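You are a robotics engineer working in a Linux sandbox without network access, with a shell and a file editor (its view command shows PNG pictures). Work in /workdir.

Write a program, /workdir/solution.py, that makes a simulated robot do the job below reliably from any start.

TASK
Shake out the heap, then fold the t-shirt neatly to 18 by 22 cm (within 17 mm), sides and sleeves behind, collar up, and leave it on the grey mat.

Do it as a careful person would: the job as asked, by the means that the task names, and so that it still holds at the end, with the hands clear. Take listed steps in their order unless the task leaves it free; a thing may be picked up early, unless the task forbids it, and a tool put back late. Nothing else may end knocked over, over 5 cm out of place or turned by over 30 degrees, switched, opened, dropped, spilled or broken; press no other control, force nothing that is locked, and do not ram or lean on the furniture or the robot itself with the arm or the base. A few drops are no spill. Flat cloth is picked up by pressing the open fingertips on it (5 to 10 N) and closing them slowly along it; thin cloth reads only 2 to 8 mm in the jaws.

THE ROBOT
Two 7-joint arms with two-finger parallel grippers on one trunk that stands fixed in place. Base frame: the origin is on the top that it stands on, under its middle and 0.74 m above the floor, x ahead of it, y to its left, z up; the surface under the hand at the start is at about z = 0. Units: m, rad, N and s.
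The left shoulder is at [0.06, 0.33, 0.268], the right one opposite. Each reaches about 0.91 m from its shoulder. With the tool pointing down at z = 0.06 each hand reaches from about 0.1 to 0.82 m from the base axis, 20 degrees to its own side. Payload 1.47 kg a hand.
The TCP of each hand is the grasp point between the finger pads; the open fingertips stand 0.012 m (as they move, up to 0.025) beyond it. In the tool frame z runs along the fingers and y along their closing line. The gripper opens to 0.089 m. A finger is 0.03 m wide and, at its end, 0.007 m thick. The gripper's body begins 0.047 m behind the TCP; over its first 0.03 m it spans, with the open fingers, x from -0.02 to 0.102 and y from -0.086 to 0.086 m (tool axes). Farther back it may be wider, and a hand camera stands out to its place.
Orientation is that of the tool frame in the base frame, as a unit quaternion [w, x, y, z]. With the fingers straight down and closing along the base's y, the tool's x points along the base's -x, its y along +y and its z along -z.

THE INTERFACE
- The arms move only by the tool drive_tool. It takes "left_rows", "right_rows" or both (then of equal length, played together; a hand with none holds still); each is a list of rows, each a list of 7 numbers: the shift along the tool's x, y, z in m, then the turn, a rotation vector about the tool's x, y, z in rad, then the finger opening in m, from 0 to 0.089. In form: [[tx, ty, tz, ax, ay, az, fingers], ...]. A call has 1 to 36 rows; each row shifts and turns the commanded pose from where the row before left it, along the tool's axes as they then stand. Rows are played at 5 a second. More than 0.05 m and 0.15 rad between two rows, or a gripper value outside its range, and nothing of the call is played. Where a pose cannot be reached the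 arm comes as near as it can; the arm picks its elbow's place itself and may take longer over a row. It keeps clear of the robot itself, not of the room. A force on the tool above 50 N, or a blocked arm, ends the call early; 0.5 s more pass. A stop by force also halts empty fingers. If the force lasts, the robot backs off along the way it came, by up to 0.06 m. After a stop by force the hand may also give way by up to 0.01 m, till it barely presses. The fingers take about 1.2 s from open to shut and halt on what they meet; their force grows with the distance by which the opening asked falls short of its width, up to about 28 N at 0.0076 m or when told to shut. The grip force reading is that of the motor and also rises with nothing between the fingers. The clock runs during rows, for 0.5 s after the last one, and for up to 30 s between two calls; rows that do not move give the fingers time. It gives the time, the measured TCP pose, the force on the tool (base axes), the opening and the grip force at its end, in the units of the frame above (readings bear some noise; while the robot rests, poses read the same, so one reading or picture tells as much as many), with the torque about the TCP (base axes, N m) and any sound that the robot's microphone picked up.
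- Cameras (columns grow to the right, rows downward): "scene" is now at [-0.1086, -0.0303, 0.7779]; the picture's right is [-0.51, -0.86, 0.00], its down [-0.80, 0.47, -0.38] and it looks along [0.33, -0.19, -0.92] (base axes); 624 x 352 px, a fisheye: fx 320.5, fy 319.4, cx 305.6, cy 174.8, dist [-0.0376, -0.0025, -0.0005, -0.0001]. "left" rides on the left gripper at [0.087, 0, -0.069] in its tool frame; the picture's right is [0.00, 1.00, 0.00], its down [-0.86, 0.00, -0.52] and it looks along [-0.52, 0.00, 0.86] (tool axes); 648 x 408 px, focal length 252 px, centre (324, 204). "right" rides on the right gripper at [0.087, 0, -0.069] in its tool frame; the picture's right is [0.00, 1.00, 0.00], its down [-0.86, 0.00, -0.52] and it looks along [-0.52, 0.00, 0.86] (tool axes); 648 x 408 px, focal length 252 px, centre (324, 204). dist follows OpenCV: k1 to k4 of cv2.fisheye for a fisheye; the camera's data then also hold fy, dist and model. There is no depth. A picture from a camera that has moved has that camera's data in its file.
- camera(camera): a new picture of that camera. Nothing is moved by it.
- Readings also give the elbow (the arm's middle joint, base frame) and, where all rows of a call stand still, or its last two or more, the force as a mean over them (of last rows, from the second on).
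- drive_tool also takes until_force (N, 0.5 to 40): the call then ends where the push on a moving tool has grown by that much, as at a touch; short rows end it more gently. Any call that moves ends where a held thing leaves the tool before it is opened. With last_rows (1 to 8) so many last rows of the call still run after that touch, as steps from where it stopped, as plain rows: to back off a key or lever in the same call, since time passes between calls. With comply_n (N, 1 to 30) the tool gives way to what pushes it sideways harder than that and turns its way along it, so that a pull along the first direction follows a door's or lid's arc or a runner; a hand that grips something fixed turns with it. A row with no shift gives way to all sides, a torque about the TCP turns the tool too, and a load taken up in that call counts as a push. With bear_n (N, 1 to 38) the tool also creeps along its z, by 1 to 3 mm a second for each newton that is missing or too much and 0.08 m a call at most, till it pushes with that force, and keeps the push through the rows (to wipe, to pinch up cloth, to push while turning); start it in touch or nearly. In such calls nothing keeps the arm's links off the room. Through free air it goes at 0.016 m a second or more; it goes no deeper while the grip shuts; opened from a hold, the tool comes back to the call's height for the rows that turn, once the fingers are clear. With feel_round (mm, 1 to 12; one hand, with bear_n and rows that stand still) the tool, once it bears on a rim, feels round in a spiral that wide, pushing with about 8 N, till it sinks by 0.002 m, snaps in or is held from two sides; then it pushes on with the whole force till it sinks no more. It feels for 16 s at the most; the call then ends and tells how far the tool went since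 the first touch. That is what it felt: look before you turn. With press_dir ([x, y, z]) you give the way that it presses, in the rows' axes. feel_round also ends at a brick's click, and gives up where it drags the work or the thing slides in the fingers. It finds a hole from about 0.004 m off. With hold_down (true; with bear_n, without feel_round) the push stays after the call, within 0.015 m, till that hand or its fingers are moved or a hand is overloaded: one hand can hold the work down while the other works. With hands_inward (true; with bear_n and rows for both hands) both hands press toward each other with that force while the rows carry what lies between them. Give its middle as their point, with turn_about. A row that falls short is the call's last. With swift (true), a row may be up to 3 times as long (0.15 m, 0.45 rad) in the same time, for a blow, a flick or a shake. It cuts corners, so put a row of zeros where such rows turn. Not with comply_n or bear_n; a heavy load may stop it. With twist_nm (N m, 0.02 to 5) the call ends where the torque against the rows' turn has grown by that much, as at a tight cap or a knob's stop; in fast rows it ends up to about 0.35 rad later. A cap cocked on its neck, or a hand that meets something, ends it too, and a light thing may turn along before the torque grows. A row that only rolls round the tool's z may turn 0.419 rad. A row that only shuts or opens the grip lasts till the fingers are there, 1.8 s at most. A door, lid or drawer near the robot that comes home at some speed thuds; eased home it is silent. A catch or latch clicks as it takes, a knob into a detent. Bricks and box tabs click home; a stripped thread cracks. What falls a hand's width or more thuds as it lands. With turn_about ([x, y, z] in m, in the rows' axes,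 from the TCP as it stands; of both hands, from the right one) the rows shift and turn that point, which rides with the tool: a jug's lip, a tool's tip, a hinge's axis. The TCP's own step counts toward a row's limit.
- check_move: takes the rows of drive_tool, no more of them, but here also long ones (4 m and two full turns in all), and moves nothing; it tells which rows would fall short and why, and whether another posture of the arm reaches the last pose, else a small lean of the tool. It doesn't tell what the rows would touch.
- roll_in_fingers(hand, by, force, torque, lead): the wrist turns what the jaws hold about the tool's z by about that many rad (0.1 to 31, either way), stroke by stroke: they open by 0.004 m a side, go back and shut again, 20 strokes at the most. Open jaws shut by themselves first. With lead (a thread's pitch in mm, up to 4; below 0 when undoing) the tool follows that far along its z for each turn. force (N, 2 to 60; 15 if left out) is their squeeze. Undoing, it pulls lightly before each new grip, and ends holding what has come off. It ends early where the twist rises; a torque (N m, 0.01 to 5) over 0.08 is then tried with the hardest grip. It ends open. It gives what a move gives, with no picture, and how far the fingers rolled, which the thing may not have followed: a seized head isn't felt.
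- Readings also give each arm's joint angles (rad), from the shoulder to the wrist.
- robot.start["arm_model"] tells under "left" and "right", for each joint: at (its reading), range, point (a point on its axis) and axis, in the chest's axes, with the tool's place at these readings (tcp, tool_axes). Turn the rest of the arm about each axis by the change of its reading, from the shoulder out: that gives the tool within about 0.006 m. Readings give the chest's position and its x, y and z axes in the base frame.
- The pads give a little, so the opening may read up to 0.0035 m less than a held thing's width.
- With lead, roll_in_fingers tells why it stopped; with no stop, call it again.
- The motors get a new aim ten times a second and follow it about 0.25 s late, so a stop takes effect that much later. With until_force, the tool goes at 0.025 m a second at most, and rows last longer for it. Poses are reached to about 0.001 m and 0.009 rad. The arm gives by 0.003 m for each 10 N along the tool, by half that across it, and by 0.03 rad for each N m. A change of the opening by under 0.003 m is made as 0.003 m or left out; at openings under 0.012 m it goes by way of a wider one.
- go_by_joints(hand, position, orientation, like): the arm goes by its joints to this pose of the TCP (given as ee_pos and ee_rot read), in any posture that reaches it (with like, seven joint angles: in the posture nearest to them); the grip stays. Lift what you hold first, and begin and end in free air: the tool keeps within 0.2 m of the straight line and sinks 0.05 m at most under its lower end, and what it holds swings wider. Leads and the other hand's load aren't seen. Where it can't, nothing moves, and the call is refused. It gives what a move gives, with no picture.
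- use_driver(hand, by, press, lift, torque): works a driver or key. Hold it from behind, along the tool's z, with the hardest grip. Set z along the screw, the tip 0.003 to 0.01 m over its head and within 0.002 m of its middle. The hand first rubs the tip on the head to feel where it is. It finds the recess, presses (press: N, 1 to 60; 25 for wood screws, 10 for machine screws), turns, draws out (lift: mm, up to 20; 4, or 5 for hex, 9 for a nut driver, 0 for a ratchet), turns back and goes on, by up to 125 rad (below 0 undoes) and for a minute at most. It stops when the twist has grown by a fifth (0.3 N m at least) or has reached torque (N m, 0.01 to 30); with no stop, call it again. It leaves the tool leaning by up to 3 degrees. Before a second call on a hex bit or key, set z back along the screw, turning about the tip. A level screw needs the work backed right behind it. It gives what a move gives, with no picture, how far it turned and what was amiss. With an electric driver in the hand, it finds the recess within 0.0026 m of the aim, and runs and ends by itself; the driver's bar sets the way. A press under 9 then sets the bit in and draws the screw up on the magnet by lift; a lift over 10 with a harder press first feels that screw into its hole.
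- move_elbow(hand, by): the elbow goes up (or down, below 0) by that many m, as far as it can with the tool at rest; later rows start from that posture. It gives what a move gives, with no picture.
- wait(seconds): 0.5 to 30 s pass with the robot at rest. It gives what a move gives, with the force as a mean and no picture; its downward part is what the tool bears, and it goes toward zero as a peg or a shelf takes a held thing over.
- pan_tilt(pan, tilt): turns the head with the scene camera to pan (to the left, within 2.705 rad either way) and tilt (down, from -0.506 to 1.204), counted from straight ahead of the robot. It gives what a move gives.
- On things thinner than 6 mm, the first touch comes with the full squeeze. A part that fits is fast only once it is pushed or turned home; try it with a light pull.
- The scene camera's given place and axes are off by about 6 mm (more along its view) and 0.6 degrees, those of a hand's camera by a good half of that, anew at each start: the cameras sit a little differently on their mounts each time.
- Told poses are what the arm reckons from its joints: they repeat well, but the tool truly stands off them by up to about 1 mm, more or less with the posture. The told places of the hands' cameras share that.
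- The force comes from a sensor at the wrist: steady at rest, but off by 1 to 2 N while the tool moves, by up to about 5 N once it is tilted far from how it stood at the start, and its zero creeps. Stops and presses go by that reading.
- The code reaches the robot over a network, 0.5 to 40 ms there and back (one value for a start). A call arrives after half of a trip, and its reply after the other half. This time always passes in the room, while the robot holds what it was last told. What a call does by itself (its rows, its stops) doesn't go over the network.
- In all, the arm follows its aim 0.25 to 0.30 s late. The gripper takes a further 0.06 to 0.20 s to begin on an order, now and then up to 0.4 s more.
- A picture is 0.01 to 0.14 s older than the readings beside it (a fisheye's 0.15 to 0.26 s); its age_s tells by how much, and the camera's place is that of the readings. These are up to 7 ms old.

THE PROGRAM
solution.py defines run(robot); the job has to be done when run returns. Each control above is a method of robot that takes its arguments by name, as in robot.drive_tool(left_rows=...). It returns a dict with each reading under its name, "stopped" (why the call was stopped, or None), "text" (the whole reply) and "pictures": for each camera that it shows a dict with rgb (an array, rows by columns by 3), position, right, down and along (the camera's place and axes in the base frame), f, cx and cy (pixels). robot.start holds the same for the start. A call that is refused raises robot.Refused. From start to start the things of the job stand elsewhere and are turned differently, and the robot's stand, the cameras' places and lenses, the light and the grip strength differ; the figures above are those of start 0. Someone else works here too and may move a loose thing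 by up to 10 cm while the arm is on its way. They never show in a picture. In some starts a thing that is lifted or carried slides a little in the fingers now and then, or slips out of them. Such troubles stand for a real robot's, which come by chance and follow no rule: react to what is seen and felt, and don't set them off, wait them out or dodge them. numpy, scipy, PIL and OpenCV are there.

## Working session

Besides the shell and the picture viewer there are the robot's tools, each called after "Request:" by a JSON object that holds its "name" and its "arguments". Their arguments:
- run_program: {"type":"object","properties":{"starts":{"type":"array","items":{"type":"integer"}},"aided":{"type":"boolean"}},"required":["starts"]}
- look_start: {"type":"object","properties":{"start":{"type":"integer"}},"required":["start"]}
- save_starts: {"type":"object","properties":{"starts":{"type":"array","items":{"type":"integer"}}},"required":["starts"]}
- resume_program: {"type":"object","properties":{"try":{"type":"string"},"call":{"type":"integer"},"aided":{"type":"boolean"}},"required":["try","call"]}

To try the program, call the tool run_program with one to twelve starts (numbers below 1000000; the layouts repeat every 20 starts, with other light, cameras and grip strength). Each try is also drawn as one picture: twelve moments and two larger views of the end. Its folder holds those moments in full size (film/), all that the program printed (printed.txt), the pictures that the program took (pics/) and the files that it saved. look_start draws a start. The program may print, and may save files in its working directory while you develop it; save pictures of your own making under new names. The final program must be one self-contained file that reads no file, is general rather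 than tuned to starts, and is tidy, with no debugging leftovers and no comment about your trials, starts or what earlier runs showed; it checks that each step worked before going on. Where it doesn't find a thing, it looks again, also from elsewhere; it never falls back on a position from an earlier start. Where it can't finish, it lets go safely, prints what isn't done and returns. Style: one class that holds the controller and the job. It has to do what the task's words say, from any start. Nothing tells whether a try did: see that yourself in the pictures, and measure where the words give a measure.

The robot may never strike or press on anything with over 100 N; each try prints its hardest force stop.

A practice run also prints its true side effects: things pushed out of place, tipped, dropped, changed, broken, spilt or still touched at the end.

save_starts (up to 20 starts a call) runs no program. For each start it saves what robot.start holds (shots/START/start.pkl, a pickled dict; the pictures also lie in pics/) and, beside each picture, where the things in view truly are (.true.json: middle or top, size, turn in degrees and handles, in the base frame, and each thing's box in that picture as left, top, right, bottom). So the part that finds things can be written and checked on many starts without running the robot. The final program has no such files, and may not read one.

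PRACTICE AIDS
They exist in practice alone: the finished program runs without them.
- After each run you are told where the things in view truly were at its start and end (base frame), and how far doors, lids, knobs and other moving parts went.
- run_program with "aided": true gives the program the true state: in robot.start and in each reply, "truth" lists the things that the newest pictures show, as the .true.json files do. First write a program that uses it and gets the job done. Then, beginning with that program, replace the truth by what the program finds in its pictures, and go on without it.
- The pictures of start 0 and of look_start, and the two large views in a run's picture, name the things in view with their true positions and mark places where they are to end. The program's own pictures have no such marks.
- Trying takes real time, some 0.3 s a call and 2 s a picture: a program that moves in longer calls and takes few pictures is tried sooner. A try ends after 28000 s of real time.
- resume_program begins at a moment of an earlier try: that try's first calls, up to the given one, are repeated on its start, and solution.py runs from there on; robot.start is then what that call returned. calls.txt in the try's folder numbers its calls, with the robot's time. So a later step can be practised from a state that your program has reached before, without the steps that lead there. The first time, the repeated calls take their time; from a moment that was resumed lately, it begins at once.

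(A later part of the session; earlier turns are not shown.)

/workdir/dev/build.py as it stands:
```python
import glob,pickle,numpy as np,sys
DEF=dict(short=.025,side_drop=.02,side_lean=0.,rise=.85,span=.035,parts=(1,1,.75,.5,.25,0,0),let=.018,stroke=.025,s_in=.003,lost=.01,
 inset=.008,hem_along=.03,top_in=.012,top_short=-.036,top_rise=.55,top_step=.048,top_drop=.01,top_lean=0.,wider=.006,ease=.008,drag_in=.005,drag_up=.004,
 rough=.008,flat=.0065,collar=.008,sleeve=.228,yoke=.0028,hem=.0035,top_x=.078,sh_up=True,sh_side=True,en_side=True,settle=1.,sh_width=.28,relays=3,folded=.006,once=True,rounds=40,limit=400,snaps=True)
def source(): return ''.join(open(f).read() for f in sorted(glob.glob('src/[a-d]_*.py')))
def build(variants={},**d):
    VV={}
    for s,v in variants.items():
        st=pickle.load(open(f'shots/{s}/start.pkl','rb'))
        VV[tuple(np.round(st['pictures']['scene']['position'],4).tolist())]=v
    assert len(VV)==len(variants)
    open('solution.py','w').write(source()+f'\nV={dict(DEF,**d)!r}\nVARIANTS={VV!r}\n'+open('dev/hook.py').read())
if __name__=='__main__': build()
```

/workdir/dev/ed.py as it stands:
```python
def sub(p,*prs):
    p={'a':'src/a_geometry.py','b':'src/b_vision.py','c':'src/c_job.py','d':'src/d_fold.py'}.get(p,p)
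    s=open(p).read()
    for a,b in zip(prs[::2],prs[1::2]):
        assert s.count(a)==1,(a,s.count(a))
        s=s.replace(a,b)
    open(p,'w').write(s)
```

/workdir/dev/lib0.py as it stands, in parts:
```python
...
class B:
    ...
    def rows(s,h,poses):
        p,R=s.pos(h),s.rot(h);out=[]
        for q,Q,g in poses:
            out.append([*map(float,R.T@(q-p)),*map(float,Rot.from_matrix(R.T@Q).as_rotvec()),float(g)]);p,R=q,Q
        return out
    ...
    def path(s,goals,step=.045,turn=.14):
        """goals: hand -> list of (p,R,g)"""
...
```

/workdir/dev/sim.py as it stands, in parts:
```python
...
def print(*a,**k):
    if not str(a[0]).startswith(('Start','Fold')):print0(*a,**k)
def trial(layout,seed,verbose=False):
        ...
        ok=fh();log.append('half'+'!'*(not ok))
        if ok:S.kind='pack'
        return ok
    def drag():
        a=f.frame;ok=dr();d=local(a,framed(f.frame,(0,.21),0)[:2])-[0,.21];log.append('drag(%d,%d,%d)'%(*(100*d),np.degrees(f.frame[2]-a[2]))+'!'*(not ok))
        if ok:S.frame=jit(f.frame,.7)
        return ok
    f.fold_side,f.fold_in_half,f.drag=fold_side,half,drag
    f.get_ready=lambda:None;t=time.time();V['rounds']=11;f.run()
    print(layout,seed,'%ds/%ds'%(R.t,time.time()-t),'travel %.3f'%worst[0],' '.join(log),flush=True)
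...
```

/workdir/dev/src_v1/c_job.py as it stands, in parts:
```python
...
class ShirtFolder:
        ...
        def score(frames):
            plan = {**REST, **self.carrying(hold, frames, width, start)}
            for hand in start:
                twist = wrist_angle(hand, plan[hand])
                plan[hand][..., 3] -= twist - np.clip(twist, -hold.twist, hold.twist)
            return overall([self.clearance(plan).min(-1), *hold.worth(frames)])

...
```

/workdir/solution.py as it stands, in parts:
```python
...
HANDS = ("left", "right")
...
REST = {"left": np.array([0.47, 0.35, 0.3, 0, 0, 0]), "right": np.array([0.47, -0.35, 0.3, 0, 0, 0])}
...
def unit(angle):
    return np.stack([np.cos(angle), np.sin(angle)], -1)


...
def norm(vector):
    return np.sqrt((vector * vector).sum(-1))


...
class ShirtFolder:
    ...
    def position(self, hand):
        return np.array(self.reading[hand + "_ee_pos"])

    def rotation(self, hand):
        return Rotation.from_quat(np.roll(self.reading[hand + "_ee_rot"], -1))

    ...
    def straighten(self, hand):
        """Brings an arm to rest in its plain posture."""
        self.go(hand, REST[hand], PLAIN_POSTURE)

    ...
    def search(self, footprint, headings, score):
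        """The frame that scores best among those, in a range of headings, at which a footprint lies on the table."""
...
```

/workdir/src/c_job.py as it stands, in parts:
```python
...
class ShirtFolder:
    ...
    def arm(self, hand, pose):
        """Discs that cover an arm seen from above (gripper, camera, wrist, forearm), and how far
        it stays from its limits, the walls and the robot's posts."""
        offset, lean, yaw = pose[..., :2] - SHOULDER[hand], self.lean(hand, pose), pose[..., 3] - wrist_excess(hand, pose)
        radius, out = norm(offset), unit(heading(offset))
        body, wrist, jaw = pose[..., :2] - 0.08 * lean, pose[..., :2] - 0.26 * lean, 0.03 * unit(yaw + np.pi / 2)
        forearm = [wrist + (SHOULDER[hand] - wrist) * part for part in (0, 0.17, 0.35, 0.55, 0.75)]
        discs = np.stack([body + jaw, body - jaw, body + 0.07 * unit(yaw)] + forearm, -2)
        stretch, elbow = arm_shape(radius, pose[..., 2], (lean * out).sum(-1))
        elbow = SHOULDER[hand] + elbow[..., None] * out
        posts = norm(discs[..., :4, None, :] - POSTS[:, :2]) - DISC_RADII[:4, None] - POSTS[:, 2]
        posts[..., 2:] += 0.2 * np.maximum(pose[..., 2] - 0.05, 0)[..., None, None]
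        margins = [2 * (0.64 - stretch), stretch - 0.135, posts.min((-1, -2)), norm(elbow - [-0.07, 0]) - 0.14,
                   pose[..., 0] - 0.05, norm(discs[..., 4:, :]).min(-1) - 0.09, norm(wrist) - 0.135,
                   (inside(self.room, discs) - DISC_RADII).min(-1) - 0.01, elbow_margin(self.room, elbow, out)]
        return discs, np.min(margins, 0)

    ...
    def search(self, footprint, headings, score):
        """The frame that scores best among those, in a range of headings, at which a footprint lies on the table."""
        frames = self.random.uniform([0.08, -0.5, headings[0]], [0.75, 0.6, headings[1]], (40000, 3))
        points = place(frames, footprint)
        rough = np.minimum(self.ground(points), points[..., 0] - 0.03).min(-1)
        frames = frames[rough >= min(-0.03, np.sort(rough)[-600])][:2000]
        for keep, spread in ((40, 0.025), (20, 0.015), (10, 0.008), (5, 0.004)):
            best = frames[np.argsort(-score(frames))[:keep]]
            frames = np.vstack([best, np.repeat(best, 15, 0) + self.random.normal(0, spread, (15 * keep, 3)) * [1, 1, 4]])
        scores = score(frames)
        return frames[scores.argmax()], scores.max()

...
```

```bash
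cd /workdir && python3 - <<'E'
import sys;sys.path.insert(0,'dev')
from build import build
build({},limit=9999)
open('solution.py','a').write('''
import re
def _exp(self):
    for h in sorted(HANDS, key=lambda hand: -norm(self.position(hand)[:2] - REST["left"][:2] * [1, 0])): self.straighten(h)
    for hand,sg in(('left',1),('right',-1)):
        for b in(-45,-20,0,20,45,70):
            b=np.radians(b)*sg;out=[]
            for yaw in(0,90,-90):
                ps=[np.r_[REST[hand][:2],.2,0,0,0]]+[np.r_[r*unit(b),.035,b+np.radians(yaw),0,0] for r in np.r_[.3,np.arange(.2,.075,-.01)]]
                p,R=self.position(hand),self.rotation(hand);rows=[]
                for q in ps:
                    g=Rotation.from_euler("xz",[np.pi,q[3]]);rows.append([*map(float,R.inv().apply(q[:3]-p)),*map(float,(R.inv()*g).as_rotvec()),.03]);p,R=q[:3],g
                t=self.robot.check_move(**{hand+'_rows':rows})['text']
                m=re.search(r'row (\\d+): ([^;]*)',t)
                out.append('%.2f %s'%(norm(ps[int(m[1])-1][:2]),m[2][-22:]) if m else t[:60])
            print(hand,round(np.degrees(b)),out)
ShirtFolder.run=_exp
''')
E
```

```text
(no output)
```

Request:
{"name": "run_program", "arguments": {"starts": [5], "aided": true}}

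```text
start 5: the program ran to its end; ended at 8 s after 38 calls; force stops 0; side effects: none; picture: runs/026_start5/film.png
truly, at the start (base frame, m): grey mat top [0.202, 0.053, 0.0], turned 45.0 degrees; yellow t-shirt middle [0.478, 0.517, 0.032], its own corners (two of the hem, then the upper outer ends) [[0.407, 0.482, 0.001], [0.471, 0.517, 0.001], [0.56, 0.442, 0.001], [0.4, 0.568, 0.001]], the middle of its top edge [0.565, 0.525, 0.005], 20% lying open
truly, at the end (base frame, m): grey mat top [0.202, 0.053, 0.0], turned 45.0 degrees; yellow t-shirt middle [0.478, 0.517, 0.032], its own corners (two of the hem, then the upper outer ends) [[0.407, 0.482, 0.001], [0.471, 0.517, 0.001], [0.56, 0.442, 0.001], [0.4, 0.568, 0.001]], the middle of its top edge [0.565, 0.525, 0.005], 20% lying open
left -45 ['every row is in reach', "0.11  meet the robot's body", "0.11  meet the robot's body"]
left -20 ['every row is in reach', "0.11  meet the robot's body", "0.11  meet the robot's body"]
left 0 ['every row is in reach', "0.11  meet the robot's body", "0.11  meet the robot's body"]
left 20 ['every row is in reach', "0.11  meet the robot's body", "0.11  meet the robot's body"]
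left 45 ['every row is in reach', '0.30 (1 is at the shoulder)', "0.11  meet the robot's body"]
left 70 ['0.30 (1 is at the shoulder)', '0.30 (1 is at the shoulder)', '0.30 (1 is at the shoulder)']
right 45 ['every row is in reach', "0.11  meet the robot's body", "0.11  meet the robot's body"]
right 20 ['every row is in reach', "0.11  meet the robot's body", "0.11  meet the robot's body"]
right 0 ['every row is in reach', "0.11  meet the robot's body", "0.11  meet the robot's body"]
right -20 ['every row is in reach', "0.11  meet the robot's body", "0.11  meet the robot's body"]
right -45 ['every row is in reach', "0.11  meet the robot's body", '0.30 (1 is at the shoulder)']
right -70 ['0.30 (1 is at the shoulder)', '0.30 (1 is at the shoulder)', '0.30 (1 is at the shoulder)']
t0.0 r0 p0 V None t7.1 r58 p0 end
```

```bash
cd /workdir && python3 - <<'E'
import sys;sys.path.insert(0,'dev')
from ed import sub
sub('c'," norm(wrist) - 0.135,","")
sub('dev/sim.py',"V['rounds']=11","V['rounds']=14")
E
(timeout 570 python3 dev/sim.py 4,0,9 0,1 > /tmp/a.txt & timeout 570 python3 dev/sim.py 14,5,2 0,1 > /tmp/b.txt; wait); cat /tmp/a.txt /tmp/b.txt
```

```text
4 0 213s/14s travel 0.017 ti57 en-10U ti-141 en-10 sh57 side1 drag(10,-1,-18) side-1 drag(-5,-3,-12) half
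4 1 161s/12s travel 0.006 ti59 en-10 sh56 side1 drag(10,-2,-15) side-1 drag(-2,0,-4) half
Not done: the shirt isn't folded as asked.
0 0 347s/71s travel 0.024 ti64 en-8U ti-142 en-7 en-8 en-8 en-7 ti-138 en-9 en-8 sh54 side1 drag(6,-2,-14) side-1
0 1 147s/13s travel 0.008 ti58 en-8 sh55 side1 drag(8,-1,-16) side-1 half
9 0 199s/16s travel -0.011 ti59 en-8U ti-143 en-8 sh56 side1 drag(10,-1,-20) side-1 half
9 1 250s/46s travel 0.021 ti63 en-8 en-9 en-8 en-9 sh56 side1 drag(10,0,-19) side-1 drag(-5,0,-9) half
14 0 149s/14s travel 0.024 ti-148 en-13 sh52 side1 drag(9,0,-19) side-1 half
14 1 209s/16s travel 0.017 ti-146 en-14U ti57 en-13 sh49 side1 drag(8,0,-16) side-1 half
5 0 157s/14s travel -0.002 ti-151 en-50 sh-14 side1 drag(13,-4,28) side-1 half
5 1 205s/16s travel 0.013 ti-148 en-16U ti54 en-17 sh48 side1 drag(9,-1,-17) side-1 half
2 0 154s/14s travel -0.001 ti-148 en-14 sh-6 side1 drag(12,-4,24) side-1 half
2 1 210s/16s travel 0.019 ti-146 en-13U ti34 en-14 sh48 side1 drag(9,-1,-17) side-1 half
```

```bash
cd /workdir && (timeout 550 python3 dev/sim.py 9 1 v > /tmp/a.txt & timeout 300 python3 dev/sim.py 0 0 v > /tmp/b.txt; wait); grep -v travel /tmp/a.txt | cut -c1-230 | head -48; echo; grep -v travel /tmp/b.txt | cut -c1-230 | sed -n 18,42p
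```

```text
  t1.7 whole [0.339 0.083 1.033] 0.012441568076610565 False
  t1.7 yoke [0.339 0.082 1.033] 0.007117268163710833
  t1.7 hem [0.385 0.378 5.641] 0.0110174510627985
  t1.7 plan tip [ 0.257 -0.145  1.105] 0.03721014283840401 0.039921057178426526 0.03723382568487605
  t1.7 tip {'left': array([0.592, 0.409, 0.028, 0.069, 0.   , 0.   ])} [ 0.257 -0.145  1.105] 0.03721014283840401
  t26.2 whole [0.098 0.272 5.844] 0.011591840535402298 False
  t26.2 yoke [0.098 0.272 5.845] 0.00449895765632391
  t26.2 hem [0.499 0.104 3.021] 0.00978054665029049
  t26.2 plan ends [ 0.227  0.219 -0.157] 0.031341843064780536 0.0397851211861521 0.031406306708934906
  t26.2 ends {'left': array([0.509, 0.254, 0.028, 1.027, 0.   , 0.   ]), 'right': array([ 0.281, -0.124,  0.028,  1.027,  0.   ,  0.   ])} [ 0.227  0.219 -0.157] 0.031341843064780536
  t53.7 whole [0.09  0.103 0.543] 0.007314745802432299 False
  t53.7 yoke [0.089 0.105 0.537] 0.0007479301420971751
  t53.7 plan shoulders [0.573 0.231 3.029] -0.03517913786717644 0.02795765121309432 -0.03156643323110474
  t53.7 plan shoulders [0.563 0.236 3.077] -0.033067220607348846 0.026738214306380653 -0.02908868489926304
  t53.7 plan shoulders [0.564 0.241 3.091] -0.03558875435246927 0.016569846824153134 -0.028559708399715153
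  t53.7 plan shoulders [0.563 0.244 3.104] -0.033870677167153376 0.020203060324824166 -0.02793159526460063
  t53.7 plan ends [ 0.229  0.221 -0.158] 0.0313550050597682 0.04 0.0313550050597682
  t53.7 ends {'left': array([0.245, 0.469, 0.028, 1.433, 0.   , 0.   ]), 'right': array([ 0.177, -0.02 ,  0.028,  1.433,  0.   ,  0.   ])} [ 0.229  0.221 -0.158] 0.0313550050597682
  t81.5 whole [0.09  0.108 0.54 ] 0.007323503494262695 False
  t81.5 yoke [0.091 0.107 0.545] 0.0007340185693465173
  t81.5 plan shoulders [0.569 0.225 3.024] -0.035392480163032966 0.025344409056601708 -0.030995802880013475
  t81.5 plan shoulders [0.567 0.239 3.073] -0.03289013041516902 0.028923459487898914 -0.029567168261538695
  t81.5 plan shoulders [0.564 0.24  3.087] -0.035613643702922484 0.0164861774472235 -0.028559496937089538
  t81.5 plan shoulders [0.559 0.247 3.116] -0.03489348301366941 0.01917973373545248 -0.028647403134305152
  t81.5 plan ends [ 0.228  0.224 -0.15 ] 0.03120830097045314 0.04 0.03120830097045314
  t81.5 ends {'left': array([0.245, 0.473, 0.028, 1.432, 0.   , 0.   ]), 'right': array([ 0.177, -0.014,  0.028,  1.432,  0.   ,  0.   ])} [ 0.228  0.224 -0.15 ] 0.03120830097045314
  t109.3 whole [0.087 0.106 0.551] 0.007372087333351374 False
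  t109.3 yoke [0.085 0.11  0.541] 0.0007035075104795396
  t109.3 plan shoulders [0.572 0.229 3.027] -0.03527878606709746 0.027166661438669443 -0.03142878449869829
  t109.3 plan shoulders [0.565 0.24  3.081] -0.032718915735362786 0.027908790730205912 -0.02909155295442456
  t109.3 plan shoulders [0.563 0.244 3.1  ] -0.0356456161036462 0.015190041452368214 -0.028202628539356664
  t109.3 plan shoulders [0.561 0.243 3.101] -0.0344463095803944 0.019362287543811443 -0.028254995843537835
  t109.3 plan ends [ 0.228  0.22  -0.158] 0.03138625191639574 0.04 0.03138625191639574
  t109.3 ends {'left': array([0.239, 0.475, 0.028, 1.441, 0.   , 0.   ]), 'right': array([ 0.175, -0.016,  0.028,  1.441,  0.   ,  0.   ])} [ 0.228  0.22  -0.158] 0.03138625191639574
  t137.1 whole [0.085 0.101 0.52 ] 0.00735601969063282 False
  t137.1 yoke [0.084 0.104 0.512] 0.0007466317620128393
  t137.1 plan shoulders [0.56  0.209 3.007] -0.035562130528825286 0.019591785913843224 -0.02943966630297825
  t137.1 plan shoulders [0.565 0.236 3.07 ] -0.032872449234192885 0.02779993902788004 -0.029212430942556898
  t137.1 plan shoulders [0.402 0.293 4.121] -0.024553951380453215 0.0045267245695141956 -0.011545591598878451
  t137.1 plan shoulders [0.563 0.244 3.103] -0.034004296095314905 0.02012277077931227 -0.028041127329108587
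  t137.1 shoulders {'left': array([ 0.356,  0.418,  0.028, -1.059,  0.   ,  0.   ]), 'right': array([ 0.493,  0.174,  0.028, -1.059,  0.   ,  0.   ])} [0.402 0.293 4.121] -0.024553951380453215
  t166.0 whole [ 0.192 -0.022  1.018] 0.0009208426345139742 False
  t166.0 spread [0.023 0.022] [0.246 0.245] 0.42400000000000004
  t166.0 margins {1: 0.025, -1: -0.062, 0: -0.051}
  t166.0 side 1 0.093 [0.235 0.318] [0.151 0.029]
  t166.0 carry {'left': array([[0.559, 0.125, 0.028, 1.018, 0.   , 0.   ],       [0.339, 0.261, 0.048, 1.018, 0.   , 0.   ]]), 'right': array([[ 0.336, -0.077,  0.028,  1.018,  0.   ,  0.   ],       [ 0.258, -0.029,  0.048,  1.018
  t179.3 refit [ 0.196 -0.033  0.989] 0.0007869124528951943 [np.float64(0.091)]
  t179.3 margins {1: 0.005, -1: -0.059, 0: -0.038}

  t76.0 plan ends [ 0.229  0.219 -0.138] 0.03131901983273029 0.04 0.03131901983273029
  t76.0 ends {'left': array([0.498, 0.167, 0.028, 0.628, 0.   , 0.   ]), 'right': array([ 0.142, -0.091,  0.028,  0.628,  0.   ,  0.   ])} [ 0.229  0.219 -0.138] 0.03131901983273029
  t103.7 whole [0.109 0.371 5.424] 0.007292191032320261 False
  t103.7 yoke [0.108 0.37  5.426] 0.0006649128627032042
  t103.7 plan shoulders [0.561 0.238 3.086] -0.0335872804145444 0.0239596030794772 -0.02877516133838756
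  t103.7 plan shoulders [0.56 0.21 3.01] -0.0355943805194704 0.01956298382231264 -0.029463275666164194
  t103.7 plan shoulders [ 0.482 -0.02   2.288] -0.11963357179593176 -0.0009335252124616084 -0.07768588816988523
  t103.7 plan shoulders [0.494 0.019 2.375] -0.1209312544263088 -0.005069136191761175 -0.05706483260997457
  t103.7 plan ends [ 0.227  0.218 -0.141] 0.031344484567788045 0.039880785850092304 0.03138024881276035
  t103.7 plan ends [ 0.229  0.22  -0.147] 0.03134083918880958 0.04 0.03134083918880958
  t103.7 ends {'left': array([0.229, 0.46 , 0.028, 1.639, 0.   , 0.   ]), 'right': array([ 0.261, -0.004,  0.028,  1.639,  0.   ,  0.   ])} [ 0.227  0.218 -0.141] 0.031344484567788045
  t132.8 whole [0.122 0.369 5.472] 0.007290709763765335 False
  t132.8 yoke [0.122 0.369 5.472] 0.0006820196867920458
  t132.8 plan shoulders [0.561 0.227 3.057] -0.033220605839698096 0.024820581745090303 -0.02866678036322519
  t132.8 plan shoulders [0.556 0.202 2.997] -0.035615549511951256 0.018145549431991675 -0.029059214341548754
  t132.8 plan shoulders [0.492 0.005 2.344] -0.1220925065967343 -0.003808786293286701 -0.06490593924231479
  t132.8 plan shoulders [ 0.468 -0.06   2.198] -0.11874199764074099 0.003580595195088812 -0.1007191521747117
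  t132.8 plan ends [ 0.227  0.218 -0.148] 0.031409866061748136 0.04 0.031409866061748136
  t132.8 ends {'left': array([0.238, 0.465, 0.028, 1.44 , 0.   , 0.   ]), 'right': array([ 0.173, -0.027,  0.028,  1.44 ,  0.   ,  0.   ])} [ 0.227  0.218 -0.148] 0.031409866061748136
  t160.6 whole [0.127 0.384 5.429] 0.007293834816664457 False
  t160.6 yoke [0.127 0.384 5.43 ] 0.0007084578974172473
  t160.6 plan shoulders [0.561 0.231 3.068] -0.03322458618257344 0.025476581756966335 -0.028867560709663342
  t160.6 plan shoulders [0.56  0.207 2.998] -0.035863214491922334 0.01985248034897792 -0.029818958596615708
  t160.6 plan shoulders [ 0.481 -0.025  2.277] -0.11904665351867953 -0.00036991882454165403 -0.08008608374860876
  t160.6 plan shoulders [0.492 0.011 2.356] -0.11921482143559901 -0.004017151916715953 -0.060923916277004456
```

```bash
cd /workdir && python3 - <<'E'
import sys;sys.path.insert(0,'dev')
from ed import sub
sub('c',"""        for keep, spread in ((40, 0.025), (20, 0.015), (10, 0.008), (5, 0.004)):
            best = frames[np.argsort(-score(frames))[:keep]]
            frames = np.vstack([best, np.repeat(best, 15, 0) + self.random.normal(0, spread, (15 * keep, 3)) * [1, 1, 4]])
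""","""        for sectors, keep, spread in ((12, 4, 0.03), (12, 3, 0.02), (12, 2, 0.012), (4, 3, 0.008), (1, 6, 0.004)):
            frames = frames[np.argsort(-score(frames))]
            sector = np.digitize(frames[:, 2], np.linspace(*headings, sectors + 1)[1:-1])
            best = np.vstack([frames[sector == number][:keep] for number in range(sectors)])
            near = np.repeat(best, 15, 0)
            frames = np.vstack([best, near + self.random.normal(0, spread, near.shape) * [1, 1, 3]])
""")
E
(timeout 570 python3 dev/sim.py 4,0,9,3 0,1,2 > /tmp/a.txt & timeout 570 python3 dev/sim.py 14,5,2,11 0,1,2 > /tmp/b.txt; wait); cat /tmp/a.txt /tmp/b.txt
```

```text
4 0 217s/16s travel 0.019 ti53 en-10U ti-142 en-10 sh53 side1 drag(8,0,-15) side-1 drag(-5,-3,-9) half
4 1 257s/27s travel -0.003 ti53 en-10 sh56 side1 drag(9,-1,-15) side-1 drag(0,0,0)! en-10 sh57 side1 drag(10,0,-17) side-1 drag(-5,-2,-12) half
4 2 214s/17s travel 0.014 ti65 en-10U ti64 en-10 sh56 side1 drag(8,-1,-14) side-1 drag(3,0,-6) half
0 0 216s/20s travel 0.018 ti58 en-8U ti-144 en-8 sh55 side1 drag(9,0,-17) side-1 drag(-6,0,-10) half
0 1 165s/18s travel 0.023 ti60 en-8 sh56 side1 drag(9,-1,-15) side-1 drag(-6,0,-13) half
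0 2 247s/24s travel 0.020 ti58 en-8U ti64 en-8 sh55 side1 drag(8,-1,-17) side-1 drag(4,0,-6) drag(-6,2,-8) drag(1,0,0) half
9 0 215s/21s travel 0.017 ti63 en-8U ti-143 en-7 sh57 side1 drag(8,0,-15) side-1 drag(-6,0,-11) half
9 1 148s/17s travel 0.012 ti63 en-8 sh55 side1 drag(9,-1,-17) side-1 half
9 2 247s/23s travel 0.020 ti57 en-8U ti64 en-8 sh55 side1 drag(8,-1,-17) side-1 drag(4,0,-6) drag(-6,2,-8) drag(1,0,0) half
3 0 144s/6s travel 0.002 ti-120 en2 sh-17 side-1 side1 half
3 1 197s/11s travel 0.014 ti-118 en2U ti63 en2 sh-15 side-1 side1 half
3 2 148s/9s travel 0.008 ti-120 en3 sh-15 side-1 side1 half
14 0 150s/16s travel 0.021 ti-149 en-14 sh50 side1 drag(9,0,-18) side-1 half
14 1 209s/18s travel 0.020 ti-150 en-14U ti56 en-14 sh49 side1 drag(10,-1,-20) side-1 half
14 2 152s/17s travel 0.024 ti-150 en-14 sh48 side1 drag(9,-1,-19) side-1 half
5 0 159s/17s travel 0.018 ti-149 en-49 sh53 side1 drag(10,0,-19) side-1 half
5 1 158s/17s travel 0.003 ti-152 en-24 sh49 side1 drag(11,-1,-18) side-1 half
5 2 150s/17s travel 0.018 ti-146 en-47 sh48 side1 drag(9,-1,-19) side-1 half
2 0 151s/18s travel 0.020 ti-148 en-14 sh53 side1 drag(10,1,-21) side-1 half
2 1 214s/19s travel 0.019 ti-147 en-14U ti55 en-15 sh48 side1 drag(10,0,-19) side-1 half
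2 2 150s/17s travel 0.028 ti-148 en-14 sh49 side1 drag(11,-1,-21) side-1 half
11 0 189s/8s travel 0.020 ti30 en0U ti-23 en0 sh-11 side-1 side1 half
11 1 137s/6s travel 0.018 ti30 en0 sh11 side1 side-1 half
11 2 153s/6s travel -0.001 ti30 en-29 sh-10 side-1 side1 half
```

```bash
cd /workdir && python3 - <<'E'
import sys;sys.path.insert(0,'dev')
from build import build
A=dict(sh_up=False,sh_side=False);B=dict(sh_up=True,sh_side=False);C=dict(sh_up=False,sh_side=True);N=dict(en_side=False)
build({1:{**A,**N},4:A,11:A,9:{**A,**N},3:{**B,**N},0:B,12:B,14:{**B,**N},7:{**C,**N},5:C,19:C,2:{**C,**N}},limit=430,sh_width=.30)
E
```

```text
(no output)
```

Request:
{"name": "run_program", "arguments": {"starts": [1,4,11,9,3,0,12,14,7,5,19,2], "aided": true}}

```text
start 1: the program ran to its end; ended at 431 s after 218 calls; force stops 0; side effects: tee is still touched; picture: runs/027_start1/film.png
truly, at the start (base frame, m): grey mat top [0.195, 0.02, 0.0], turned -90.0 degrees; yellow t-shirt middle [0.336, -0.485, 0.032], its own corners (two of the hem, then the upper outer ends) [[0.345, -0.406, 0.001], [0.339, -0.479, 0.001], [0.228, -0.513, 0.001], [0.421, -0.446, 0.001]], the middle of its top edge [0.295, -0.563, 0.005], 20% lying open
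truly, at the end (base frame, m): grey mat top [0.195, 0.02, 0.0], turned -90.0 degrees; yellow t-shirt middle [0.425, -0.025, 0.332], its own corners (two of the hem, then the upper outer ends) [[0.44, -0.304, 0.422], [0.42, -0.124, 0.185], [0.428, 0.148, 0.348], [0.465, -0.071, 0.169]], the middle of its top edge [0.429, 0.143, 0.321], 16% lying open
Starting over: the left hand holds no cloth
Starting over: the left hand holds no cloth
t431.0 r3471 p44 LIMIT t431.0 r3471 p44 end

start 4: the program ran to its end; ended at 431 s after 202 calls; force stops 0; side effects: none; picture: runs/027_start4/film.png
truly, at the start (base frame, m): grey mat top [-0.011, -0.088, 0.0], turned 45.0 degrees; yellow t-shirt middle [0.323, 0.336, 0.032], its own corners (two of the hem, then the upper outer ends) [[0.264, 0.284, 0.001], [0.317, 0.334, 0.001], [0.422, 0.285, 0.001], [0.234, 0.364, 0.001]], the middle of its top edge [0.405, 0.367, 0.005], 21% lying open
truly, at the end (base frame, m): grey mat top [-0.011, -0.088, 0.0], turned 45.0 degrees; yellow t-shirt middle [0.29, 0.19, 0.006], its own corners (two of the hem, then the upper outer ends) [[0.146, -0.061, 0.009], [0.381, 0.13, 0.017], [0.245, 0.466, 0.015], [0.454, 0.04, 0.005]], the middle of its top edge [0.419, 0.3, 0.002], 64% lying open
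t430.8 r3240 p41 LIMIT t430.8 r3240 p41 end

start 11: the program ran to its end; ended at 386 s after 211 calls; force stops 0; side effects: none; picture: runs/027_start11/film.png
truly, at the start (base frame, m): grey mat top [0.195, 0.12, 0.0], turned -90.0 degrees; yellow t-shirt middle [0.312, -0.377, 0.032], its own corners (two of the hem, then the upper outer ends) [[0.32, -0.298, 0.001], [0.315, -0.371, 0.001], [0.205, -0.407, 0.001], [0.396, -0.336, 0.001]], the middle of its top edge [0.273, -0.455, 0.005], 21% lying open
truly, at the end (base frame, m): grey mat top [0.195, 0.12, 0.0], turned -90.0 degrees; yellow t-shirt middle [0.31, -0.021, 0.013], its own corners (two of the hem, then the upper outer ends) [[0.22, -0.024, 0.013], [0.222, 0.03, 0.018], [0.286, -0.057, 0.014], [0.308, 0.029, 0.009]], the middle of its top edge [0.212, -0.007, 0.012], 25% lying open; tea towel middle [0.295, 0.533, 0.017], its own corners [[0.334, 0.661, 0.001], [0.306, 0.568, 0.001], [0.186, 0.441, 0.001], [0.399, 0.477, 0.001]], 30% lying open
Starting over: stopped in row 4 (left hand): the held thing left the tool; the commanded pose is now the measured one
t380.2 r3114 p56 travel 0.1740 0.0180 t385.8 r3120 p56 end

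start 9: the program ran to its end; ended at 430 s after 238 calls; force stops 0; side effects: tee is still touched; picture: runs/027_start9/film.png
truly, at the start (base frame, m): grey mat top [0.131, 0.053, 0.0], turned 45.0 degrees; yellow t-shirt middle [0.37, 0.47, 0.032], its own corners (two of the hem, then the upper outer ends) [[0.324, 0.405, 0.001], [0.364, 0.466, 0.001], [0.478, 0.444, 0.001], [0.276, 0.476, 0.001]], the middle of its top edge [0.442, 0.52, 0.005], 21% lying open
truly, at the end (base frame, m): grey mat top [0.131, 0.053, 0.0], turned 45.0 degrees; yellow t-shirt middle [0.367, 0.182, 0.312], its own corners (two of the hem, then the upper outer ends) [[0.32, -0.07, 0.421], [0.383, 0.125, 0.243], [0.411, 0.448, 0.416], [0.346, 0.073, 0.104]], the middle of its top edge [0.395, 0.312, 0.196], 14% lying open
Folding anew: it measures 20.1 by 22.2 cm
t430.2 r3442 p66 LIMIT t430.2 r3442 p66 end

start 3: the program ran to its end; ended at 434 s after 225 calls; force stops 0; side effects: tee is still touched; picture: runs/027_start3/film.png
truly, at the start (base frame, m): grey mat top [0.145, -0.13, 0.0], turned -90.0 degrees; yellow t-shirt middle [0.197, -0.62, 0.032], its own corners (two of the hem, then the upper outer ends) [[0.181, -0.542, 0.001], [0.198, -0.613, 0.001], [0.103, -0.68, 0.001], [0.265, -0.556, 0.001]], the middle of its top edge [0.183, -0.706, 0.005], 21% lying open
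truly, at the end (base frame, m): grey mat top [0.145, -0.13, 0.0], turned -90.0 degrees; yellow t-shirt middle [0.412, 0.081, 0.004], its own corners (two of the hem, then the upper outer ends) [[0.142, 0.146, 0.014], [0.247, -0.123, 0.005], [0.584, -0.104, 0.007], [0.431, 0.251, 0.026]], the middle of its top edge [0.596, 0.129, 0.002], 91% lying open; tea towel middle [0.237, 0.287, 0.014], its own corners [[0.283, 0.409, 0.001], [0.25, 0.321, 0.001], [0.135, 0.188, 0.001], [0.327, 0.25, 0.001]], 29% lying open
Starting over: stopped in row 10 (left hand): the arm was blocked (forearm on something outside); the commanded pose is now the measured one
t433.7 r3484 p46 LIMIT t433.7 r3484 p46 end

start 0: the program ran to its end; ended at 433 s after 230 calls; force stops 0; side effects: none; picture: runs/027_start0/film.png
truly, at the start (base frame, m): yellow t-shirt middle [0.405, 0.359, 0.032], its own corners (two of the hem, then the upper outer ends) [[0.363, 0.291, 0.001], [0.399, 0.355, 0.001], [0.514, 0.34, 0.001], [0.311, 0.359, 0.001]], the middle of its top edge [0.473, 0.413, 0.005], 20% lying open
truly, at the end (base frame, m): grey mat top [0.06, -0.018, 0.0], turned 45.0 degrees; yellow t-shirt middle [0.251, 0.084, 0.012], its own corners (two of the hem, then the upper outer ends) [[0.196, 0.035, 0.009], [0.147, 0.096, 0.009], [0.246, 0.043, 0.013], [0.227, 0.121, 0.019]], the middle of its top edge [0.145, 0.046, 0.002], 28% lying open
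t433.3 r3599 p60 LIMIT t433.3 r3599 p60 end

start 12: the program ran to its end; ended at 431 s after 229 calls; force stops 0; side effects: none; picture: runs/027_start12/film.png
truly, at the start (base frame, m): grey mat top [0.195, 0.12, 0.0], turned -90.0 degrees; yellow t-shirt middle [0.339, -0.371, 0.032], its own corners (two of the hem, then the upper outer ends) [[0.337, -0.291, 0.001], [0.342, -0.364, 0.001], [0.237, -0.414, 0.001], [0.417, -0.319, 0.001]], the middle of its top edge [0.311, -0.453, 0.005], 20% lying open
truly, at the end (base frame, m): grey mat top [0.195, 0.12, 0.0], turned -90.0 degrees; yellow t-shirt middle [0.283, -0.032, 0.012], its own corners (two of the hem, then the upper outer ends) [[0.194, -0.052, 0.009], [0.209, 0.029, 0.009], [0.256, -0.064, 0.016], [0.227, 0.004, 0.005]], the middle of its top edge [0.178, 0.013, 0.002], 28% lying open
t430.7 r3444 p59 LIMIT t430.7 r3444 p59 end

start 14: the program ran to its end; ended at 431 s after 206 calls; force stops 0; side effects: tee is still touched; pressed on wallx- with the arm or base; picture: runs/027_start14/film.png
truly, at the start (base frame, m): grey mat top [0.06, -0.088, 0.0], turned 45.0 degrees; yellow t-shirt middle [0.303, 0.33, 0.032], its own corners (two of the hem, then the upper outer ends) [[0.28, 0.254, 0.001], [0.299, 0.324, 0.001], [0.414, 0.339, 0.001], [0.212, 0.306, 0.001]], the middle of its top edge [0.356, 0.399, 0.005], 20% lying open
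truly, at the end (base frame, m): grey mat top [0.06, -0.088, 0.0], turned 45.0 degrees; yellow t-shirt middle [0.277, 0.07, 0.104], its own corners (two of the hem, then the upper outer ends) [[0.294, -0.14, 0.01], [0.068, 0.054, 0.002], [0.149, 0.236, 0.168], [0.473, -0.021, 0.166]], the middle of its top edge [0.322, 0.131, 0.227], 50% lying open
Starting over: stopped in row 3 (left hand): the arm was blocked (forearm on something outside); the commanded pose is now the measured one
While letting go: stopped in row 2 (left hand): the arm was blocked (forearm on something outside); the commanded pose is now the measured one
Starting over: stopped in row 3 (left hand): the arm was blocked (forearm on something outside); the commanded pose is now the measured one
While letting go: stopped in row 2 (left hand): the arm was blocked (forearm on something outside); the commanded pose is now the measured one
t430.8 r3293 p39 LIMIT t430.8 r3293 p39 end

start 7: the program ran to its end; ended at 434 s after 230 calls; force stops 0; side effects: tee is still touched; picture: runs/027_start7/film.png
truly, at the start (base frame, m): grey mat top [0.195, 0.02, 0.0], turned -90.0 degrees; yellow t-shirt middle [0.333, -0.463, 0.032], its own corners (two of the hem, then the upper outer ends) [[0.347, -0.384, 0.001], [0.337, -0.457, 0.001], [0.224, -0.485, 0.001], [0.42, -0.429, 0.001]], the middle of its top edge [0.289, -0.538, 0.005], 21% lying open
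truly, at the end (base frame, m): grey mat top [0.195, 0.02, 0.0], turned -90.0 degrees; yellow t-shirt middle [0.338, -0.115, 0.011], its own corners (two of the hem, then the upper outer ends) [[0.389, 0.065, 0.004], [0.359, 0.093, 0.002], [0.466, -0.135, 0.005], [0.365, -0.231, 0.025]], the middle of its top edge [0.312, -0.311, 0.002], 51% lying open; tea towel middle [0.296, 0.433, 0.017], its own corners [[0.334, 0.561, 0.001], [0.306, 0.468, 0.001], [0.186, 0.341, 0.001], [0.399, 0.377, 0.001]], 30% lying open
Starting over: the right hand holds no cloth
Starting over: the right hand holds no cloth
Starting over: the right hand holds no cloth
Starting over: the right hand holds no cloth
t433.5 r3272 p45 LIMIT t433.5 r3272 p45 end

start 5: the program ran to its end; ended at 431 s after 218 calls; force stops 0; side effects: tee is still touched; picture: runs/027_start5/film.png
truly, at the start (base frame, m): grey mat top [0.202, 0.053, 0.0], turned 45.0 degrees; yellow t-shirt middle [0.478, 0.517, 0.032], its own corners (two of the hem, then the upper outer ends) [[0.407, 0.482, 0.001], [0.471, 0.517, 0.001], [0.56, 0.442, 0.001], [0.4, 0.568, 0.001]], the middle of its top edge [0.565, 0.525, 0.005], 20% lying open
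truly, at the end (base frame, m): grey mat top [0.202, 0.053, 0.0], turned 45.0 degrees; yellow t-shirt middle [0.395, 0.087, 0.007], its own corners (two of the hem, then the upper outer ends) [[0.26, -0.091, 0.013], [0.215, -0.025, 0.029], [0.487, 0.138, 0.015], [0.443, 0.187, 0.012]], the middle of its top edge [0.535, 0.224, 0.002], 53% lying open; tea towel middle [-0.161, -0.168, 0.017], its own corners [[-0.279, -0.231, 0.001], [-0.193, -0.185, 0.001], [-0.019, -0.18, 0.001], [-0.195, -0.055, 0.001]], 30% lying open
t430.8 r3329 p53 LIMIT t430.8 r3329 p53 end

start 19: the program ran to its end; ended at 253 s after 141 calls; force stops 0; side effects: none; picture: runs/027_start19/film.png
truly, at the start (base frame, m): grey mat top [0.195, 0.02, 0.0], turned -90.0 degrees; yellow t-shirt middle [0.349, -0.516, 0.032], its own corners (two of the hem, then the upper outer ends) [[0.365, -0.438, 0.001], [0.353, -0.51, 0.001], [0.239, -0.535, 0.001], [0.437, -0.484, 0.001]], the middle of its top edge [0.303, -0.59, 0.005], 21% lying open
truly, at the end (base frame, m): grey mat top [0.195, 0.02, 0.0], turned -90.0 degrees; yellow t-shirt middle [0.293, -0.015, 0.013], its own corners (two of the hem, then the upper outer ends) [[0.214, -0.073, 0.008], [0.222, 0.007, 0.011], [0.277, -0.063, 0.021], [0.262, 0.027, 0.011]], the middle of its top edge [0.187, -0.037, 0.003], 27% lying open; tea towel middle [0.296, 0.433, 0.017], its own corners [[0.334, 0.561, 0.001], [0.306, 0.468, 0.001], [0.186, 0.341, 0.001], [0.399, 0.377, 0.001]], 30% lying open
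Starting over: the right hand holds no cloth
t248.2 r1720 p42 travel 0.1344 0.0180 t252.9 r1727 p42 end

start 2: the program ran to its end; ended at 282 s after 158 calls; force stops 0; side effects: none; picture: runs/027_start2/film.png
truly, at the start (base frame, m): grey mat top [0.131, -0.018, 0.0], turned 45.0 degrees; yellow t-shirt middle [0.364, 0.407, 0.032], its own corners (two of the hem, then the upper outer ends) [[0.307, 0.352, 0.001], [0.358, 0.404, 0.001], [0.465, 0.36, 0.001], [0.274, 0.43, 0.001]], the middle of its top edge [0.444, 0.441, 0.005], 21% lying open
truly, at the end (base frame, m): grey mat top [0.131, -0.018, 0.0], turned 45.0 degrees; yellow t-shirt middle [0.292, -0.011, 0.013], its own corners (two of the hem, then the upper outer ends) [[0.24, -0.078, 0.01], [0.204, -0.028, 0.008], [0.291, -0.052, 0.015], [0.235, 0.016, 0.014]], the middle of its top edge [0.206, -0.072, 0.002], 26% lying open
t276.5 r2083 p48 travel 0.0520 0.0180 t282.1 r2089 p48 end
```

```bash
cd /workdir && python3 dev/seq.py 027
```

```text
0 : [19 y78] ti62 [47U y50] en-9 [82 y69] en-9 [126 y69] ti63 [159U y59] en-9 [202U y57] en-9 [238 y45] en-9 [276 w84 y27] sh-3 [324 w29 c12,21 s244,244 SIDE1 r31 DRAG r43 SIDE-1 r38 HALF
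1 : [21 y76] ti30 [53 y34] en2 [97U w89 y37] ti30 [128 y42] en-40 [187U w88 y14] ti31 [217 y59] en0 [251 y37] en1 [290 y31] sh11 !(the left hand holds no cloth) [319 y37] en2 [354 y38] en2 [389 y37] sh12 !(the left hand holds no cloth) [410 y41] en3
2 : [23 y77] ti-145 [52 y55] en-14 [93U y66] en-14 [135 w83 y32] sh51 [187 w18 c15,19 s251,248 SIDE1 r26 DRAG r26 SIDE-1 r25 HALF FINAL(276: 0.1871 0.2159 0.9224 847 0.0575)
3 : [18 y75] ti71 [60U y59] en21 [103U y57] en19 [141U y36] en20 [179U y19] en13 [219U y18] ti58 [254 y66] ti-95 [279 y38] ti-119 [312 y40] en20 !(stopped in row 10 (left hand): the arm was bl) [370 y31] sh21 [415U w61 c77,17 s158,204] en19
4 : [21 y77] ti61 [54U y53] en-9 [87U y49] ti64 [129 y57] en-9 [167 y44] en-9 [204 y22] en-10 [254 y25] en-9 [310 y29] ti41 [347 y43] en-9 [381 y28] en-10
5 : [22 y74] ti-147 [49 y47] en-14 [89U w85 y32] en-19 [131 w86 y32] sh49 [178 w37 c14,17 s242,220] sh48 [229 w38 c16,17 s243,219] en-18 [271 y33] sh49 [319 w52 c22,10 s228,199] sh49 [374 w40 c21,17 s234,228 SIDE1 r38 DRAG r31 SIDE-1
7 : [19 y75] ti28 [47 y29] ti29 [77 y61] ti31 [107 y47] ti-140 [136 y44] en2 !(the right hand holds no cloth) [159 y44] en2 !(the right hand holds no cloth) [188 y43] en0 !(the right hand holds no cloth) [212 y44] en2 !(the right hand holds no cloth) [244 y44] ti-148 [273 y28] en4 [315 y55] en2 [354 y60] en2 [386 y59] en5 [424 y55] ti-137
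9 : [24 y77] ti-152 [52U y35] en-9 [93U y67] en-9 [130 w87 y31] sh54 [178 w32 c21,21 s243,244 SIDE1 r40 DRAG r28 SIDE-1 r38 DRAG r41 HALF FINAL(300: 0.2012 0.2218 0.9126 770 0.1070) [300U y69] ti-138 [335U y54] ti39 [367 y57] en-9 [412 y38] en-10
11 : [19 y76] ti31 [46 y48] en-1 [88 y59] ti29 [118 y61] en0 [163 y71] ti31 [193 y41] en-1 [234 w81 y17] sh-12 [273 w46 c18,22 s252,237 SIDE-1 r38 SIDE1 r32 HALF !(stopped in row 4 (left hand): the held thing ) r44 HALF FINAL(380: 0.1808 0.2079 0.9321 851 0.0540)
12 : [19 y74] ti29 [45 y34] en0 [85 y67] ti-32 [117 y60] en0 [154 w79 y56] ti-152 [187 y39] en0 [233U y70] en0 [271 y32] sh10 [309 w49 c7,6 s236,251] sh-10 [353 w39 c15,13 s246,247 SIDE-1 r38 SIDE1 r48 HALF
14 : [19 y73] ti-150 [45 y53] en-12 [85U w88 y48] en-12 [132 y42] en-10 [178 w89 y23] sh55 [236 w46 c12,22 s203,238] en-15 [270 y29] sh52 !(stopped in row 3 (left hand): the arm was blo) [332 w53 c23,6 s193,178] sh52 !(stopped in row 3 (left hand): the arm was blo) [392 w40 c17,15 s207,195] sh52
19 : [19 y76] ti29 [49 y26] en5 [101 w89 y24] sh9 [143 w36 c18,15 s232,253 SIDE-1 r27 SIDE1 r39 HALF !(the right hand holds no cloth) r34 HALF FINAL(248: 0.1905 0.2247 0.8956 922 0.0385)
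```

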